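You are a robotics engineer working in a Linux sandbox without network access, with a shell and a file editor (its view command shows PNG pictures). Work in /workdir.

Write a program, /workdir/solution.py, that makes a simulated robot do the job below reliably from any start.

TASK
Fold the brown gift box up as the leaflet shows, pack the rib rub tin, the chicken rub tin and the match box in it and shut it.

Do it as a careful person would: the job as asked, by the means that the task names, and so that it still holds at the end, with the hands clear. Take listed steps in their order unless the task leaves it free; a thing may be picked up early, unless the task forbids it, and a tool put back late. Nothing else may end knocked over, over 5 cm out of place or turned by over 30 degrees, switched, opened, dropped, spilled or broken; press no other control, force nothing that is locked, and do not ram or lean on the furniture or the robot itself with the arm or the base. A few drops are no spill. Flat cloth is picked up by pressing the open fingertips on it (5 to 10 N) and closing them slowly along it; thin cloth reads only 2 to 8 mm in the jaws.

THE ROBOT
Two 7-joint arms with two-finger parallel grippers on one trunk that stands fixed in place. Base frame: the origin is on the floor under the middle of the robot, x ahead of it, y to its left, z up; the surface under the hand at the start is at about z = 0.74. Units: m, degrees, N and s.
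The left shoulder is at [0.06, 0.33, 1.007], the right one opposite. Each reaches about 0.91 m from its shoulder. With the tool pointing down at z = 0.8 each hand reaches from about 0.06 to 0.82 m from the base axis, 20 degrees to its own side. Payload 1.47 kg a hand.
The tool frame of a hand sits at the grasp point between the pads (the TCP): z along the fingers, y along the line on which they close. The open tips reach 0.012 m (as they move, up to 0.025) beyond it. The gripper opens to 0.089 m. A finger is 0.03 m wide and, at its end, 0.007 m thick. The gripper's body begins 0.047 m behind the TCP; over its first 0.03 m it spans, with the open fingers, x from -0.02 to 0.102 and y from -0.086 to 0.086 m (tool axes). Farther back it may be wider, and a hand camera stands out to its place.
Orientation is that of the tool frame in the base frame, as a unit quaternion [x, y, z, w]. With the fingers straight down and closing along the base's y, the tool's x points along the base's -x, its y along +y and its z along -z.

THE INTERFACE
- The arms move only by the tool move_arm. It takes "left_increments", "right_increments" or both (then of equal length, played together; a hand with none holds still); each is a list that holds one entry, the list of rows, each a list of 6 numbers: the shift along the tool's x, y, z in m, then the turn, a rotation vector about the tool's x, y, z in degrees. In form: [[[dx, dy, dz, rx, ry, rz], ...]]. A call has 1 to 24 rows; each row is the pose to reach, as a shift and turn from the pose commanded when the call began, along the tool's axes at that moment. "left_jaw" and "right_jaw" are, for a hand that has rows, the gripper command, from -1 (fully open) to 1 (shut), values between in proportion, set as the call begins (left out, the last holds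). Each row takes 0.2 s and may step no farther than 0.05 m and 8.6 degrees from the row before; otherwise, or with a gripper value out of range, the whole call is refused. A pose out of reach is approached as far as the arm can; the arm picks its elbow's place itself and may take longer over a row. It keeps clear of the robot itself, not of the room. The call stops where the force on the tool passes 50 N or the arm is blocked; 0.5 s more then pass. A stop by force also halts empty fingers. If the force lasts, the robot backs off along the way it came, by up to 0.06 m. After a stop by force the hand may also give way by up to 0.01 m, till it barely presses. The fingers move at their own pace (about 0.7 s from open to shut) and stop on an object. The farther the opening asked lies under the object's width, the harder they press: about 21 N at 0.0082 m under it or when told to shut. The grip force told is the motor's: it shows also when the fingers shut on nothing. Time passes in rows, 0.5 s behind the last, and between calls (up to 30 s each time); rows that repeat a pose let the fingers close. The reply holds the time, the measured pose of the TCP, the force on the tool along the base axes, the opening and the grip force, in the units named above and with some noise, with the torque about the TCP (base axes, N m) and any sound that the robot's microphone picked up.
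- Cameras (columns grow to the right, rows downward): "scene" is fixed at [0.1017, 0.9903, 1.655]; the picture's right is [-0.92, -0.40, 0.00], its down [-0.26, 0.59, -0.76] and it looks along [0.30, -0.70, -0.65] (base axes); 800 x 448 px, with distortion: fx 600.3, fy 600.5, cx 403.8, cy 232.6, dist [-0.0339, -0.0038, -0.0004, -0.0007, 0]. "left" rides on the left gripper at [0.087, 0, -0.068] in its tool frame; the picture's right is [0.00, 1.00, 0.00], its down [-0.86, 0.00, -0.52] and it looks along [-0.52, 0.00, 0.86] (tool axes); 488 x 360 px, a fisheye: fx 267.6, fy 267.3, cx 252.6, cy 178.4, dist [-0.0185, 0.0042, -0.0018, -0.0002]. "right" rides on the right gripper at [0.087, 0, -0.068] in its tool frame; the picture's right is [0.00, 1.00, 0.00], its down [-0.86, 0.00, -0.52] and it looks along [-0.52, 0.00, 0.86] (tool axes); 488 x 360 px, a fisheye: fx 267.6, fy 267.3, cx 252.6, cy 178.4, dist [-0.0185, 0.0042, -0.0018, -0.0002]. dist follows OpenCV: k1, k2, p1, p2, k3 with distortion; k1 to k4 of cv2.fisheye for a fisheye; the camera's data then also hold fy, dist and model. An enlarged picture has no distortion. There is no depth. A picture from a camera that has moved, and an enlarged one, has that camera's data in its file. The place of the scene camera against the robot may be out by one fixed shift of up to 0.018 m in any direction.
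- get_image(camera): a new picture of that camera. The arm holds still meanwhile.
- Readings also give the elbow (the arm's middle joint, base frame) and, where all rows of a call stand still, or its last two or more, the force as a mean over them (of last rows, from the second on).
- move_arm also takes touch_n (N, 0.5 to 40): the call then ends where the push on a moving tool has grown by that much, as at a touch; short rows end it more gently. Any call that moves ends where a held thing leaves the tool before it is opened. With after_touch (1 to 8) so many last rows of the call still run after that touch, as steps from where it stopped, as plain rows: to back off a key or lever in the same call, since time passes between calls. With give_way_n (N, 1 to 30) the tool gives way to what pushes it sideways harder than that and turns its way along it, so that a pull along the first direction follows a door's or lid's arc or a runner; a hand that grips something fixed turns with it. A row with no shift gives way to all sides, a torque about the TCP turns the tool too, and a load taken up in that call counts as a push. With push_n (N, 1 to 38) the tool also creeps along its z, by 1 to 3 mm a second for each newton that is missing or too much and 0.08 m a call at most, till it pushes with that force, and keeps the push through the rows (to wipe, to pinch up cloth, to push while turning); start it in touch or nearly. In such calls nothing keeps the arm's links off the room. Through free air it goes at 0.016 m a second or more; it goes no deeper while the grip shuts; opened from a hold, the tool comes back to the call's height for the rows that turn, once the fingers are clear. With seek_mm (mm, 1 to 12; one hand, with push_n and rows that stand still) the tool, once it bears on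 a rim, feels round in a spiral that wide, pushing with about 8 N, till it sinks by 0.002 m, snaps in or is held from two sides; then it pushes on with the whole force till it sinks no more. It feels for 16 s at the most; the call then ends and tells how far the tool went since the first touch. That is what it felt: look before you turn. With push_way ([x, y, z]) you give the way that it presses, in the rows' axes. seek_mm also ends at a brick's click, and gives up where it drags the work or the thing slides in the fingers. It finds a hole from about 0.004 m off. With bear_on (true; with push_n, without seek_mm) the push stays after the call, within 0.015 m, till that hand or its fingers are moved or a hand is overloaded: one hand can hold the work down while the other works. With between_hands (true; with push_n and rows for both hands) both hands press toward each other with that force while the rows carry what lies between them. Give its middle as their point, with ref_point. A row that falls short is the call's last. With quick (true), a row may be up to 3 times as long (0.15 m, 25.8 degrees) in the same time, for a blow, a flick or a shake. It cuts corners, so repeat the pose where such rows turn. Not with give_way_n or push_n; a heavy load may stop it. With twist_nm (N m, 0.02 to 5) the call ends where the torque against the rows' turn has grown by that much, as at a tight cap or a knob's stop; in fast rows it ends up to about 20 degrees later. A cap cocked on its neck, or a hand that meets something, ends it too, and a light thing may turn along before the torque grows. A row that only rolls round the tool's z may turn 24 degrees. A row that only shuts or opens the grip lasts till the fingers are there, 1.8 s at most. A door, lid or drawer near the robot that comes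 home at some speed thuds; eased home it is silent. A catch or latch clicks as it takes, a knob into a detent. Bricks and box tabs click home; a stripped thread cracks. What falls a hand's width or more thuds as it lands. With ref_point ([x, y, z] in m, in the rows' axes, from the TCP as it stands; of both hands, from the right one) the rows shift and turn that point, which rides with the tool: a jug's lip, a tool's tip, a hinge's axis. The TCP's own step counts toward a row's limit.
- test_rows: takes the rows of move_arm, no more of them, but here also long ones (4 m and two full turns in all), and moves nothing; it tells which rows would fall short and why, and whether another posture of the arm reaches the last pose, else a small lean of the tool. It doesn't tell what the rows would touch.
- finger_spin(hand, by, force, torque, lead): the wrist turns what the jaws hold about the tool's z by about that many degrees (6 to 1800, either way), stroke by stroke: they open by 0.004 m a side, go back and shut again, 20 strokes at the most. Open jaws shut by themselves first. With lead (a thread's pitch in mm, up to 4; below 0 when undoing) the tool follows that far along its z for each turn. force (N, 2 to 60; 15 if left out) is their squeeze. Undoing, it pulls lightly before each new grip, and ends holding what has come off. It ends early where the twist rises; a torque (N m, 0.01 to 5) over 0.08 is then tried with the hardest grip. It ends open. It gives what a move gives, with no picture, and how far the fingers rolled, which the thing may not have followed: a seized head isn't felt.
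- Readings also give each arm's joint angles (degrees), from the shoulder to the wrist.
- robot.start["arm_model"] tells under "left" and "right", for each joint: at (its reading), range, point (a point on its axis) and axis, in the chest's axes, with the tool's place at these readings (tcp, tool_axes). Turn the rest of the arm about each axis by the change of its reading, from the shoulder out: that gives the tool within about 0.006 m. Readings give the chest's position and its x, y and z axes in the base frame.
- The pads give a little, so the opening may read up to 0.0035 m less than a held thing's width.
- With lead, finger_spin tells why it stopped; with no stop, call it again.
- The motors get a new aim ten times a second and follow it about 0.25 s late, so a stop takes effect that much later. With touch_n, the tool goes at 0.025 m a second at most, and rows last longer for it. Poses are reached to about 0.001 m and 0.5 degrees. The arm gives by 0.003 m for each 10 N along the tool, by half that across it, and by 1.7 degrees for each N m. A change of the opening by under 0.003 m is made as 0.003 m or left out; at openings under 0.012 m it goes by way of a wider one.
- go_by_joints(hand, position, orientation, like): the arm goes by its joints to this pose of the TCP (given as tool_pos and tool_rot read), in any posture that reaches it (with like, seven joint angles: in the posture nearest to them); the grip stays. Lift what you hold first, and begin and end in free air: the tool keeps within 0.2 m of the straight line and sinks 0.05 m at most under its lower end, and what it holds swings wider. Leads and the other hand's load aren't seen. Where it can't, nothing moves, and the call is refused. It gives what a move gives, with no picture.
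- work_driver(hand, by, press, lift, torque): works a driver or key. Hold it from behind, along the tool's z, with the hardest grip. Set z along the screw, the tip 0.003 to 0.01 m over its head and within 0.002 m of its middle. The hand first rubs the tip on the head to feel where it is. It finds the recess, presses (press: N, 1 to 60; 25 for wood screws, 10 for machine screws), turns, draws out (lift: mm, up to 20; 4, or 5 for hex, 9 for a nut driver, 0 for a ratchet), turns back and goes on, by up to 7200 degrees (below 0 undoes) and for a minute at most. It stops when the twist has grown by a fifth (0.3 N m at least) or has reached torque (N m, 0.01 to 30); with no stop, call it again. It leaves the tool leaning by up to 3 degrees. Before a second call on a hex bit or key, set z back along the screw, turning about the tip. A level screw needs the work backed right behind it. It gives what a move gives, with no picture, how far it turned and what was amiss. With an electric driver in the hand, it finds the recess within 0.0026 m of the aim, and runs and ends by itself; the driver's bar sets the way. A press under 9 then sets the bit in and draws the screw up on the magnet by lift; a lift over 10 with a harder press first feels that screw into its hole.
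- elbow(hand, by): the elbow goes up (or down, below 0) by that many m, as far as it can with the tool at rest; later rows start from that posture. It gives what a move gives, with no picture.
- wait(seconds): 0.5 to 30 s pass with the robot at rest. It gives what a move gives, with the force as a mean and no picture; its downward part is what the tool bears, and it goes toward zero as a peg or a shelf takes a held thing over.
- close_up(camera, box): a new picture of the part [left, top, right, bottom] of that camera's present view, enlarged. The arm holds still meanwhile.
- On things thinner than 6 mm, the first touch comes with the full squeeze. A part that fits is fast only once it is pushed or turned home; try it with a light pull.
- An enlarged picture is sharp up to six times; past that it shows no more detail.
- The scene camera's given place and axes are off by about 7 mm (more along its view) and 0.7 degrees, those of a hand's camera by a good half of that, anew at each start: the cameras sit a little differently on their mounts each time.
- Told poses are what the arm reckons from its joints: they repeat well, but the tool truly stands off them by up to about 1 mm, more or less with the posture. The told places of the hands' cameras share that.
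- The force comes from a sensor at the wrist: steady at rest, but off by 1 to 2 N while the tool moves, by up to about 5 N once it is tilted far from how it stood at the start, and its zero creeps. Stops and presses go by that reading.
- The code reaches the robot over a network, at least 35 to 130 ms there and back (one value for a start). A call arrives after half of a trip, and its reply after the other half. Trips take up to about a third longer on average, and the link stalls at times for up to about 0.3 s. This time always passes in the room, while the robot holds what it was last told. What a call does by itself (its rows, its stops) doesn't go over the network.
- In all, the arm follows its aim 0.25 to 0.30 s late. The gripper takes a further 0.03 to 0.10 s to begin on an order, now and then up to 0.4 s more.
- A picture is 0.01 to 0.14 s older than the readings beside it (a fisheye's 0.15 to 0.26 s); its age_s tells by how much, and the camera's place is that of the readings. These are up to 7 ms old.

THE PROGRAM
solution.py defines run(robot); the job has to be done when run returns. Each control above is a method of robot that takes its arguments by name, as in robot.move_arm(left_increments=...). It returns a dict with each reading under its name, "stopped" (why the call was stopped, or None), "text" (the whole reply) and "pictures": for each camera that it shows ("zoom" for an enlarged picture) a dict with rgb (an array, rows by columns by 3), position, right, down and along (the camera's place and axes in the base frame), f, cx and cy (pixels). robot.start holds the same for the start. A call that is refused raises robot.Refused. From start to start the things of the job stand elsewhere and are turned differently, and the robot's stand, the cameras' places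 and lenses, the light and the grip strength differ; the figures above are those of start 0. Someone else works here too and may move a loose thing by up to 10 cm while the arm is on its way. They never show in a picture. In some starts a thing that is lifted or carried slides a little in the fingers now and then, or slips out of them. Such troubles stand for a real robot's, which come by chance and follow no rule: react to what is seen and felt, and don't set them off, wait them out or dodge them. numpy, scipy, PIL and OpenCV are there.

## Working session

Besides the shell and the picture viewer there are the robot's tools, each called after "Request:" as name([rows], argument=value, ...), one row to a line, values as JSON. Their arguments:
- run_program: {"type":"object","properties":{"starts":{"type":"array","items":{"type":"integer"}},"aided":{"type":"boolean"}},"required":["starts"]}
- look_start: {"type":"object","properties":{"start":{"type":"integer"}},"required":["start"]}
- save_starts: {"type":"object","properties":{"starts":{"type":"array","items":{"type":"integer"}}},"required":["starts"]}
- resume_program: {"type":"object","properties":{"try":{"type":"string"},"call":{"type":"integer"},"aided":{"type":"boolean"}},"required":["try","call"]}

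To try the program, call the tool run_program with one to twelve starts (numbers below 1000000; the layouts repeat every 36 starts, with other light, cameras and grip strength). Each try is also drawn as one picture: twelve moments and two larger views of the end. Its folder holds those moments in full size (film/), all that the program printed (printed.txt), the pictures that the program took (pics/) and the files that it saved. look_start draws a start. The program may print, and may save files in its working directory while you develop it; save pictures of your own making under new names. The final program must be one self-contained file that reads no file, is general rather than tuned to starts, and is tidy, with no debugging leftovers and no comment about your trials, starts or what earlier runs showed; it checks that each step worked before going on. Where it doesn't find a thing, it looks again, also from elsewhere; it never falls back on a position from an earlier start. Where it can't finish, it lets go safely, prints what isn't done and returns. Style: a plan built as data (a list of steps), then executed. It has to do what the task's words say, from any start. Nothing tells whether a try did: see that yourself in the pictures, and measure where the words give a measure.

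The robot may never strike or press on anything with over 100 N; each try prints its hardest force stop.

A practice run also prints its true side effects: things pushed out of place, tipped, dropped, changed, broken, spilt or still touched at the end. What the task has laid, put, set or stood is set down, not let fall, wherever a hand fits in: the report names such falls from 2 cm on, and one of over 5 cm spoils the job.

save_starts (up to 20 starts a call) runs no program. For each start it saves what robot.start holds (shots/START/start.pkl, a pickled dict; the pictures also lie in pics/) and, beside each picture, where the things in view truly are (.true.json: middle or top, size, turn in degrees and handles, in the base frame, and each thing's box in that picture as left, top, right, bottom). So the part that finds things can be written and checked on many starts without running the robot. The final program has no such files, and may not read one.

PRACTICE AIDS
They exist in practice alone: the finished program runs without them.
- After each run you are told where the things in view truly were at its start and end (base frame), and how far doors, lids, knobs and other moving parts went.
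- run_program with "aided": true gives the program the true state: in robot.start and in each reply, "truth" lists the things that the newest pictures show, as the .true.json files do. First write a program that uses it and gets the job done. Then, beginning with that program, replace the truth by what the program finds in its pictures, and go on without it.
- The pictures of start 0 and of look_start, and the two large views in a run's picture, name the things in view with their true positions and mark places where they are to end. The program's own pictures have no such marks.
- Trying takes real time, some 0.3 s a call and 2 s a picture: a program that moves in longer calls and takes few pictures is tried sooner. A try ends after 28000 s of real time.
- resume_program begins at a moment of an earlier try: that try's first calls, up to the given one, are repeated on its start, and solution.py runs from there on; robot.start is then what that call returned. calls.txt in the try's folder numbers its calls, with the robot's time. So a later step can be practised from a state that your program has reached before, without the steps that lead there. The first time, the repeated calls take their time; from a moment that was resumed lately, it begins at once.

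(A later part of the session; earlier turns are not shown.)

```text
truly, at the start (base frame, m): brown gift box middle [0.417, -0.032, 0.741], turned -104.0 degrees; rib rub tin middle [0.526, -0.417, 0.748], turned -156.0 degrees; brown gift box inside top [0.421, -0.033, 0.743], turned -104.0 degrees; chicken rub tin middle [0.509, -0.301, 0.748], turned -83.0 degrees; match box middle [0.38, 0.461, 0.748], turned -128.0 degrees; brown gift box left outer wall middle [0.451, 0.109, 0.741], turned to 0.0 degrees (shut 90.0, open 0.0); brown gift box left wall top middle [0.461, 0.148, 0.741], turned to 0.0 degrees (shut 90.0, open 0.0); brown gift box right back ear middle [0.484, -0.187, 0.741], turned to 0.0 degrees (shut 90.0, open 0.0); brown gift box left inner wall middle [0.47, 0.186, 0.741], turned to 0.0 degrees (shut 90.0, open 0.0); brown gift box left back ear middle [0.548, 0.075, 0.741], turned to 0.0 degrees (shut 90.0, open 0.0); brown gift box left front ear middle [0.35, 0.123, 0.741], turned to -0.0 degrees (shut 90.0, open 0.0); brown gift box right lid wing middle [0.587, -0.201, 0.741], turned to 0.0 degrees (shut 90.0, open 0.0); brown gift box right wall top middle [0.374, -0.212, 0.741], turned to 0.0 degrees (shut 90.0, open 0.0); brown gift box right inner wall middle [0.365, -0.25, 0.741], turned to 0.0 degrees (shut 90.0, open 0.0); brown gift box right outer wall middle [0.383, -0.173, 0.741], turned to -0.0 degrees (shut 90.0, open 0.0); brown gift box back wall middle [0.518, -0.056, 0.741], turned to -0.0 degrees (shut 90.0, open 0.0)
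truly, at the end (base frame, m): brown gift box right wall top middle [0.482, -0.106, 0.815], turned to 87.0 degrees (shut 90.0, open 0.0); brown gift box left wall top middle [0.491, 0.104, 0.815], turned to 87.0 degrees (shut 90.0, open 0.0); brown gift box right lid wing middle [0.483, -0.099, 0.785], turned to 89.2 degrees (shut 90.0, open 0.0); brown gift box left lid wing middle [0.491, 0.096, 0.786], turned to 89.2 degrees (shut 90.0, open 0.0); brown gift box right outer wall middle [0.482, -0.11, 0.778], turned to 89.6 degrees (shut 90.0, open 0.0); brown gift box left outer wall middle [0.491, 0.107, 0.778], turned to 89.6 degrees (shut 90.0, open 0.0); brown gift box right inner wall middle [0.482, -0.103, 0.779], turned to 92.4 degrees (shut 90.0, open 0.0); brown gift box left inner wall middle [0.491, 0.1, 0.779], turned to 92.4 degrees (shut 90.0, open 0.0); brown gift box lid middle [0.487, -0.001, 0.813], turned to 90.2 degrees (shut 90.0, open 0.0); brown gift box front wall middle [0.42, 0.001, 0.778], turned to 89.3 degrees (shut 90.0, open 0.0)
truly, parts that move: brown gift box left outer wall turns from 90 (shut) to 0 (open) degrees: 0 at the start, 0 to 90.3 on the way, 89.6 at the end; brown gift box left wall top turns from 90 (shut) to 0 (open) degrees: 0 at the start, 0 to 99.1 on the way, 87 at the end; brown gift box right back ear turns from 90 (shut) to 0 (open) degrees: 0 at the start, -1 to 168.6 on the way, 89.6 at the end; brown gift box left inner wall turns from 90 (shut) to 0 (open) degrees: 0 at the start, 0 to 109.1 on the way, 92.4 at the end; brown gift box left back ear turns from 90 (shut) to 0 (open) degrees: 0 at the start, -4.8 to 165.2 on the way, 89.6 at the end; brown gift box left front ear turns from 90 (shut) to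 0 (open) degrees: -0 at the start, -1 to 172 on the way, 89.6 at the end; brown gift box right lid wing turns from 90 (shut) to 0 (open) degrees: 0 at the start, 0 to 165.1 on the way, 89.2 at the end; brown gift box right wall top turns from 90 (shut) to 0 (open) degrees: 0 at the start, 0 to 99.6 on the way, 87 at the end
end 533.7

start 133: the program ran to its end; ended at 607 s after 363 calls; force stops 0; side effects: none; picture: runs/053_start133/film.png
truly, at the start (base frame, m): brown gift box middle [0.52, 0.1, 0.741], turned -128.0 degrees; rib rub tin middle [0.463, -0.275, 0.748], turned 100.0 degrees; brown gift box inside top [0.523, 0.097, 0.743], turned -128.0 degrees; chicken rub tin middle [0.706, -0.29, 0.748], turned 141.0 degrees; match box middle [0.619, 0.46, 0.748], turned 145.0 degrees; brown gift box front wall middle [0.44, 0.164, 0.741], turned to 0.0 degrees (shut 90.0, open 0.0); brown gift box left front ear middle [0.524, 0.269, 0.741], turned to -0.0 degrees (shut 90.0, open 0.0); brown gift box right inner wall middle [0.381, -0.076, 0.741], turned to 0.0 degrees (shut 90.0, open 0.0); brown gift box right wall top middle [0.405, -0.045, 0.741], turned to 0.0 degrees (shut 90.0, open 0.0); brown gift box right back ear middle [0.516, -0.069, 0.741], turned to 0.0 degrees (shut 90.0, open 0.0); brown gift box right outer wall middle [0.43, -0.014, 0.741], turned to -0.0 degrees (shut 90.0, open 0.0); brown gift box left outer wall middle [0.61, 0.213, 0.741], turned to 0.0 degrees (shut 90.0, open 0.0); brown gift box right lid wing middle [0.603, -0.126, 0.741], turned to 0.0 degrees (shut 90.0, open 0.0); brown gift box right front ear middle [0.356, 0.057, 0.741], turned to -0.0 degrees (shut 90.0, open 0.0); brown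 gift box left wall top middle [0.635, 0.244, 0.741], turned to 0.0 degrees (shut 90.0, open 0.0); brown gift box left inner wall middle [0.66, 0.275, 0.741], turned to 0.0 degrees (shut 90.0, open 0.0)
truly, at the end (base frame, m): brown gift box right wall top middle [0.507, -0.107, 0.815], turned to 86.7 degrees (shut 90.0, open 0.0); brown gift box left wall top middle [0.501, 0.103, 0.815], turned to 88.2 degrees (shut 90.0, open 0.0); brown gift box right lid wing middle [0.507, -0.1, 0.786], turned to 89.2 degrees (shut 90.0, open 0.0); brown gift box right outer wall middle [0.507, -0.111, 0.778], turned to 89.6 degrees (shut 90.0, open 0.0); brown gift box left lid wing middle [0.501, 0.095, 0.786], turned to 89.2 degrees (shut 90.0, open 0.0); brown gift box left outer wall middle [0.501, 0.106, 0.778], turned to 89.6 degrees (shut 90.0, open 0.0); brown gift box right inner wall middle [0.507, -0.104, 0.779], turned to 92.8 degrees (shut 90.0, open 0.0); brown gift box lid middle [0.504, -0.002, 0.813], turned to 89.9 degrees (shut 90.0, open 0.0); brown gift box front wall middle [0.437, -0.004, 0.778], turned to 89.3 degrees (shut 90.0, open 0.0)
truly, parts that move: brown gift box front wall turns from 90 (shut) to 0 (open) degrees: 0 at the start, 0 to 91 on the way, 89.3 at the end; brown gift box left front ear turns from 90 (shut) to 0 (open) degrees: -0 at the start, -1 to 172 on the way, 89.6 at the end; brown gift box right inner wall turns from 90 (shut) to 0 (open) degrees: 0 at the start, 0 to 107.3 on the way, 92.8 at the end; brown gift box right wall top turns from 90 (shut) to 0 (open) degrees: 0 at the start, 0 to 99.6 on the way, 86.7 at the end; brown gift box right back ear turns from 90 (shut) to 0 (open) degrees: 0 at the start,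 -1.1 to 169.8 on the way, 89.6 at the end; brown gift box right outer wall turns from 90 (shut) to 0 (open) degrees: -0 at the start, -0 to 90.3 on the way, 89.6 at the end; brown gift box left outer wall turns from 90 (shut) to 0 (open) degrees: 0 at the start, -0.1 to 90.3 on the way, 89.6 at the end; brown gift box right lid wing turns from 90 (shut) to 0 (open) degrees: 0 at the start, -1.5 to 165 on the way, 89.2 at the end
Could not pack the match box: the left hand did not get hold of the match box.
Could not pack the match box: the left hand lost its hold.
end 606.6

start 134: the program ran to its end; ended at 548 s after 316 calls; force stops 0; side effects: none; picture: runs/053_start134/film.png
truly, at the start (base frame, m): brown gift box middle [0.424, -0.085, 0.741], turned -95.0 degrees; rib rub tin middle [0.359, -0.442, 0.748], turned 83.0 degrees; brown gift box inside top [0.428, -0.086, 0.743], turned -95.0 degrees; chicken rub tin middle [0.564, -0.36, 0.748], turned -38.0 degrees; match box middle [0.371, 0.321, 0.748], turned 35.0 degrees; brown gift box right inner wall middle [0.404, -0.309, 0.741], turned to 0.0 degrees (shut 90.0, open 0.0); brown gift box right wall top middle [0.407, -0.27, 0.741], turned to 0.0 degrees (shut 90.0, open 0.0); brown gift box left outer wall middle [0.437, 0.059, 0.741], turned to 0.0 degrees (shut 90.0, open 0.0); brown gift box left wall top middle [0.441, 0.099, 0.741], turned to 0.0 degrees (shut 90.0, open 0.0); brown gift box right outer wall middle [0.411, -0.23, 0.741], turned to -0.0 degrees (shut 90.0, open 0.0); brown gift box left inner wall middle [0.444, 0.138, 0.741], turned to 0.0 degrees (shut 90.0, open 0.0); brown gift box left back ear middle [0.538, 0.04, 0.741], turned to 0.0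 degrees (shut 90.0, open 0.0); brown gift box right back ear middle [0.513, -0.229, 0.741], turned to 0.0 degrees (shut 90.0, open 0.0); brown gift box left front ear middle [0.335, 0.058, 0.741], turned to -0.0 degrees (shut 90.0, open 0.0); brown gift box right front ear middle [0.31, -0.211, 0.741], turned to -0.0 degrees (shut 90.0, open 0.0); brown gift box back wall middle [0.527, -0.095, 0.741], turned to -0.0 degrees (shut 90.0, open 0.0)
truly, at the end (base frame, m): brown gift box middle [0.523, -0.004, 0.741], turned -86.0 degrees; rib rub tin middle [0.532, -0.064, 0.751], turned -175.0 degrees; brown gift box inside top [0.527, -0.003, 0.743], turned -86.0 degrees; chicken rub tin middle [0.526, 0.002, 0.751], turned 4.0 degrees; match box middle [0.522, 0.064, 0.751], turned 3.0 degrees; brown gift box left lid wing middle [0.55, 0.098, 0.879], turned to 85.6 degrees (shut 90.0, open 0.0); brown gift box right lid wing middle [0.565, -0.1, 0.879], turned to 85.1 degrees (shut 90.0, open 0.0); brown gift box tuck flap middle [0.555, -0.001, 0.964], turned to 49.5 degrees (shut 90.0, open 0.0); brown gift box right wall top middle [0.531, -0.108, 0.815], turned to 88.2 degrees (shut 90.0, open 0.0); brown gift box left wall top middle [0.515, 0.101, 0.815], turned to 87.7 degrees (shut 90.0, open 0.0); brown gift box lid middle [0.585, 0.001, 0.879], turned to 2.1 degrees (shut 90.0, open 0.0); brown gift box right outer wall middle [0.532, -0.112, 0.778], turned to 89.6 degrees (shut 90.0, open 0.0); brown gift box left outer wall middle [0.515, 0.105, 0.778], turned to 89.6 degrees (shut 90.0, open 0.0); brown gift box right inner wall middle [0.531, -0.105, 0.779], turned to 91.3 degrees (shut 90.0, open 0.0); brown gift box left inner wall middle [0.515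, 0.098, 0.779], turned to 91.8 degrees (shut 90.0, open 0.0); brown gift box front wall middle [0.457, -0.009, 0.778], turned to 90.4 degrees (shut 90.0, open 0.0)
truly, parts that move: brown gift box right inner wall turns from 90 (shut) to 0 (open) degrees: 0 at the start, 0 to 109.6 on the way, 91.3 at the end; brown gift box right wall top turns from 90 (shut) to 0 (open) degrees: 0 at the start, 0 to 99.4 on the way, 88.2 at the end; brown gift box left outer wall turns from 90 (shut) to 0 (open) degrees: 0 at the start, 0 to 90.3 on the way, 89.6 at the end; brown gift box left wall top turns from 90 (shut) to 0 (open) degrees: 0 at the start, 0 to 99.4 on the way, 87.7 at the end; brown gift box right outer wall turns from 90 (shut) to 0 (open) degrees: -0 at the start, -0 to 90.3 on the way, 89.6 at the end; brown gift box left inner wall turns from 90 (shut) to 0 (open) degrees: 0 at the start, 0 to 108.6 on the way, 91.8 at the end; brown gift box left back ear turns from 90 (shut) to 0 (open) degrees: 0 at the start, -4.9 to 164.1 on the way, 89.6 at the end; brown gift box right back ear turns from 90 (shut) to 0 (open) degrees: 0 at the start, -1 to 168.5 on the way, 89.6 at the end
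Could not tuck the flap in: the robot refused a move (it found no way there; nothing moved).
Could not tuck the flap in: the robot refused a move (it found no way there; nothing moved).
Could not tuck the flap in: the robot refused a move (it found no way there; nothing moved).
Could not tuck the flap in: the robot refused a move (it found no way there; nothing moved).
Could not tuck the flap in: the robot refused a move (it found no way there; nothing moved).
Could not tuck the flap in: the robot refused a move (it found no way there; nothing moved).
GAVE UP at 16

start 135: the program ran to its end; ended at 554 s after 322 calls; force stops 0; side effects: none; picture: runs/053_start135/film.png
truly, at the start (base frame, m): brown gift box middle [0.368, 0.007, 0.741], turned -99.0 degrees; rib rub tin middle [0.357, -0.435, 0.748], turned -63.0 degrees; brown gift box inside top [0.372, 0.007, 0.743], turned -99.0 degrees; chicken rub tin middle [0.654, -0.258, 0.748], turned -59.0 degrees; match box middle [0.491, 0.308, 0.748], turned 164.0 degrees; brown gift box left back ear middle [0.489, 0.125, 0.741], turned to 0.0 degrees (shut 90.0, open 0.0); brown gift box left outer wall middle [0.39, 0.151, 0.741], turned to 0.0 degrees (shut 90.0, open 0.0); brown gift box left wall top middle [0.396, 0.19, 0.741], turned to 0.0 degrees (shut 90.0, open 0.0); brown gift box right inner wall middle [0.333, -0.214, 0.741], turned to 0.0 degrees (shut 90.0, open 0.0); brown gift box right wall top middle [0.339, -0.175, 0.741], turned to 0.0 degrees (shut 90.0, open 0.0); brown gift box right back ear middle [0.447, -0.142, 0.741], turned to 0.0 degrees (shut 90.0, open 0.0); brown gift box left inner wall middle [0.402, 0.229, 0.741], turned to 0.0 degrees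 (shut 90.0, open 0.0); brown gift box right outer wall middle [0.345, -0.136, 0.741], turned to -0.0 degrees (shut 90.0, open 0.0); brown gift box back wall middle [0.47, -0.008, 0.741], turned to -0.0 degrees (shut 90.0, open 0.0); brown gift box left lid wing middle [0.589, 0.099, 0.741], turned to 0.0 degrees (shut 90.0, open 0.0); brown gift box left front ear middle [0.288, 0.156, 0.741], turned to -0.0 degrees (shut 90.0, open 0.0)
truly, at the end (base frame, m): brown gift box right wall top middle [0.5, -0.105, 0.815], turned to 86.5 degrees (shut 90.0, open 0.0); brown gift box left wall top middle [0.495, 0.105, 0.815], turned to 87.7 degrees (shut 90.0, open 0.0); brown gift box right lid wing middle [0.5, -0.097, 0.786], turned to 89.2 degrees (shut 90.0, open 0.0); brown gift box left lid wing middle [0.495, 0.097, 0.786], turned to 89.2 degrees (shut 90.0, open 0.0); brown gift box right outer wall middle [0.501, -0.108, 0.778], turned to 89.6 degrees (shut 90.0, open 0.0); brown gift box left outer wall middle [0.495, 0.109, 0.778], turned to 89.6 degrees (shut 90.0, open 0.0); brown gift box right inner wall middle [0.5, -0.101, 0.779], turned to 92.9 degrees (shut 90.0, open 0.0); brown gift box lid middle [0.498, 0.0, 0.813], turned to 89.9 degrees (shut 90.0, open 0.0); brown gift box front wall middle [0.431, -0.002, 0.778], turned to 89.3 degrees (shut 90.0, open 0.0); brown gift box back wall middle [0.564, 0.002, 0.778], turned to 91.0 degrees (shut 90.0, open 0.0)
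truly, parts that move: brown gift box left back ear turns from 90 (shut) to 0 (open) degrees: 0 at the start, -3.5 to 164.3 on the way, 89.6 at the end; brown gift box left outer wall turns from 90 (shut) to 0 (open) degrees: 0 at the start, 0 to 90.3 on the way, 89.6 at the end; brown gift box left wall top turns from 90 (shut) to 0 (open) degrees: 0 at the start, -0.1 to 99.4 on the way, 87.7 at the end; brown gift box right inner wall turns from 90 (shut) to 0 (open) degrees: 0 at the start, 0 to 109.2 on the way, 92.9 at the end; brown gift box right wall top turns from 90 (shut) to 0 (open) degrees: 0 at the start, 0 to 99.4 on the way, 86.5 at the end; brown gift box right back ear turns from 90 (shut) to 0 (open) degrees: 0 at the start, -1.1 to 170 on the way, 89.6 at the end; brown gift box left inner wall turns from 90 (shut) to 0 (open) degrees: 0 at the start, 0 to 109.3 on the way, 91.7 at the end; brown gift box right outer wall turns from 90 (shut) to 0 (open) degrees: -0 at the start, -0.1 to 90.3 on the way, 89.6 at the end
end 553.3
```

```bash
cd /workdir && ls && wc -l src/*.py && python3 dev/rep.py 053_start121 13 17 -v | cut -c1-220 | head -120
```

```text
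dev
pics
runs
shots
solution.py
src
start0
  116 src/p1_base.py
  139 src/p2_model.py
  280 src/p3_see.py
  153 src/p4_arms.py
  792 src/p5_job.py
 1480 total
/workdir/runs/053_start121
## 13 crease the tuck flap t=435 n=267
  #267 look 479/0 at [503, -6] -85 err [-1, 1] 0.0 li+3 | lfe=90 low=90 lwt=87 fw=90 rbe=90 liw=92 riw=92 rwt=87 lbe=90 row=90 bw=89 rfe=90
  #268 437s take_hold:901 l e=[0, 0, 0] 0.2 F=[-1, -1, 1] o=0.0  | [504, -7, 741] -85.0 
  #269 439s take_hold:902 l e=[0, 0, 0] 0.2 F=[0, -1, 1] o=45.0  | [504, -7, 741] -85.0 
  #270 440s take_hold:903 l e=[-1, 0, 0] 0.1 F=[0, -1, 1] o=2.8  | [504, -7, 741] -85.0 
  #271 444s crease_flap:1362 l e=[0, 1, 0] 0.3 F=[0, -1, 1] o=3.1  | [551, -2, 744] -85.0 tf=104 l=13
  #272 446s crease_flap:1363 l e=[0, 1, 0] 0.4 F=[0, -1, 1] o=2.8  | [526, -5, 742] -85.0 tf=50 l=5
## 14 fold the lid's right wing t=446 n=272
  #275 look 418/0 at [525, -4] -85 err [-1, 1] 6.5 fl-3 | 
  #276 450s fold_wing:1375 r e=[0, 0, 0] 0.1 F=[0, 0, 0] o=60.1  | [526, -5, 742] -85.0 
  #277 451s fold_wing:1376 r e=[0, 0, -1] 0.1 F=[0, 0, 0] o=85.3  | [525, -5, 742] -85.0 
  #278 454s fold_wing:1377 r e=[0, -2, -1] 0.3 F=[0, -2, 0] o=85.6  | [517, -4, 742] -85.0 rlw=126 tf=54 l=2
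  #279 455s fold_wing:1378 r e=[0, 0, 0] 0.4 F=[-2, 0, -1] o=12.7  | [527, -4, 742] -85.0 rlw=168 l=5 tf=51
  #280 458s fold_wing:1379 r e=[0, 1, 0] 0.2 F=[0, 1, 0] o=84.9  | [525, -4, 742] -85.0 rlw=87
  #281 460s draw_back:879 r e=[-1, 0, 0] 0.1 F=[0, 0, 0] o=85.3  | [524, -5, 742] -85.0 
  #282 461s stand_by:810 r e=[0, 0, 0] 0.4 F=[0, 0, 0] o=85.3  | [524, -4, 742] -85.0 
  #285 look 415/0 at [523, -4] -85 err [-1, 0] -0.5 fl-3 | 
## 15 fold the lid's left wing t=462 n=285
  #286 466s take_hold:901 r e=[0, 0, 0] 0.3 F=[0, 0, 0] o=85.3  | [524, -5, 742] -85.0 
  #287 467s take_hold:902 r e=[0, 0, 0] 0.2 F=[0, 0, 1] o=45.3  | [523, -5, 742] -85.0 
  #288 468s take_hold:903 r e=[0, 0, 0] 0.7 F=[0, 1, 0] o=3.1  | [523, -5, 742] -85.0 
  #289 470s draw_back:876 l e=[0, 1, 0] 0.4 F=[0, -1, 1] o=30.7  | [523, -5, 741] -85.0 
  #290 471s draw_back:879 l e=[0, 1, 0] 0.1 F=[0, -1, 1] o=30.7  | [523, -5, 741] -85.0 
  #291 474s stand_by:810 l e=[0, 0, 0] 0.2 F=[-1, 0, 0] o=30.7  | [523, -5, 741] -85.0 
  #294 look 307/0 at [522, -2] -85 err [-1, 3] -0.1  | 
  #295 477s fold_wing:1375 l e=[0, 0, 0] 0.2 F=[0, -2, 1] o=30.7  | [522, -5, 741] -85.0 
  #296 479s fold_wing:1376 l e=[0, 0, 0] 0.0 F=[0, -1, 1] o=85.3  | [522, -5, 741] -85.0 
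  #297 482s fold_wing:1377 l e=[-1, 1, 0] 0.2 F=[-1, 1, 1] o=85.6  | [521, -6, 741] -85.0 llw=117
  #298 483s fold_wing:1378 l e=[-1, 1, 0] 0.3 F=[-2, -2, 2] o=12.1  | [523, -5, 741] -86.0 llw=164
  #299 487s fold_wing:1379 l e=[0, -1, 0] 0.0 F=[0, -1, 1] o=85.6  | [522, -5, 741] -85.0 llw=85
  #300 488s draw_back:879 l e=[0, 0, 0] 0.1 F=[0, -1, 1] o=85.6  | [522, -5, 741] -85.0 
  #301 490s stand_by:810 l e=[1, 0, 0] 0.2 F=[0, 0, 0] o=85.6  | [522, -5, 741] -85.0 
  #304 look 355/0 at [521, -2] -85 err [-1, 3] 0.0  | 
## 16 tuck the flap in t=491 n=304
  #305 492s draw_back:876 r e=[0, 0, 0] 0.2 F=[0, 0, 0] o=30.7  | [522, -5, 741] -85.0 l=2
  #306 494s draw_back:879 r e=[-1, 0, 0] 0.2 F=[0, 0, 0] o=30.7  | [522, -5, 741] -85.0 
  #307 497s stand_by:810 r e=[0, 0, 0] 0.2 F=[0, 0, 0] o=30.7  | [522, -5, 741] -85.0 
  #310 look 542/0 at [522, -4] -85 err [0, 1] -0.3 fl-3 | 
  REFUSED ['tuck:1396'] it found no way there; nothing moved
  #310 look 546/0 x9 at [522, -4] -86 err [0, 1] -0.3 fl-3 | 
  REFUSED ['tuck:1396'] it found no way there; nothing moved
  #310 look 546/0 x9 at [522, -4] -86 err [0, 1] -0.3 fl-3 | 
  REFUSED ['tuck:1396'] it found no way there; nothing moved
  #310 look 546/0 x9 at [522, -4] -86 err [0, 1] -0.3 fl-3 | 
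  REFUSED ['tuck:1396'] it found no way there; nothing moved
  #310 look 546/0 x9 at [522, -4] -86 err [0, 1] -0.3 fl-3 | 
  REFUSED ['tuck:1396'] it found no way there; nothing moved
  #310 look 546/0 x9 at [522, -4] -86 err [0, 1] -0.3 fl-3 | 
  REFUSED ['tuck:1396'] it found no way there; nothing moved
  #310 look 546/0 x9 at [522, -4] -86 err [0, 1] -0.3 fl-3 | 
```

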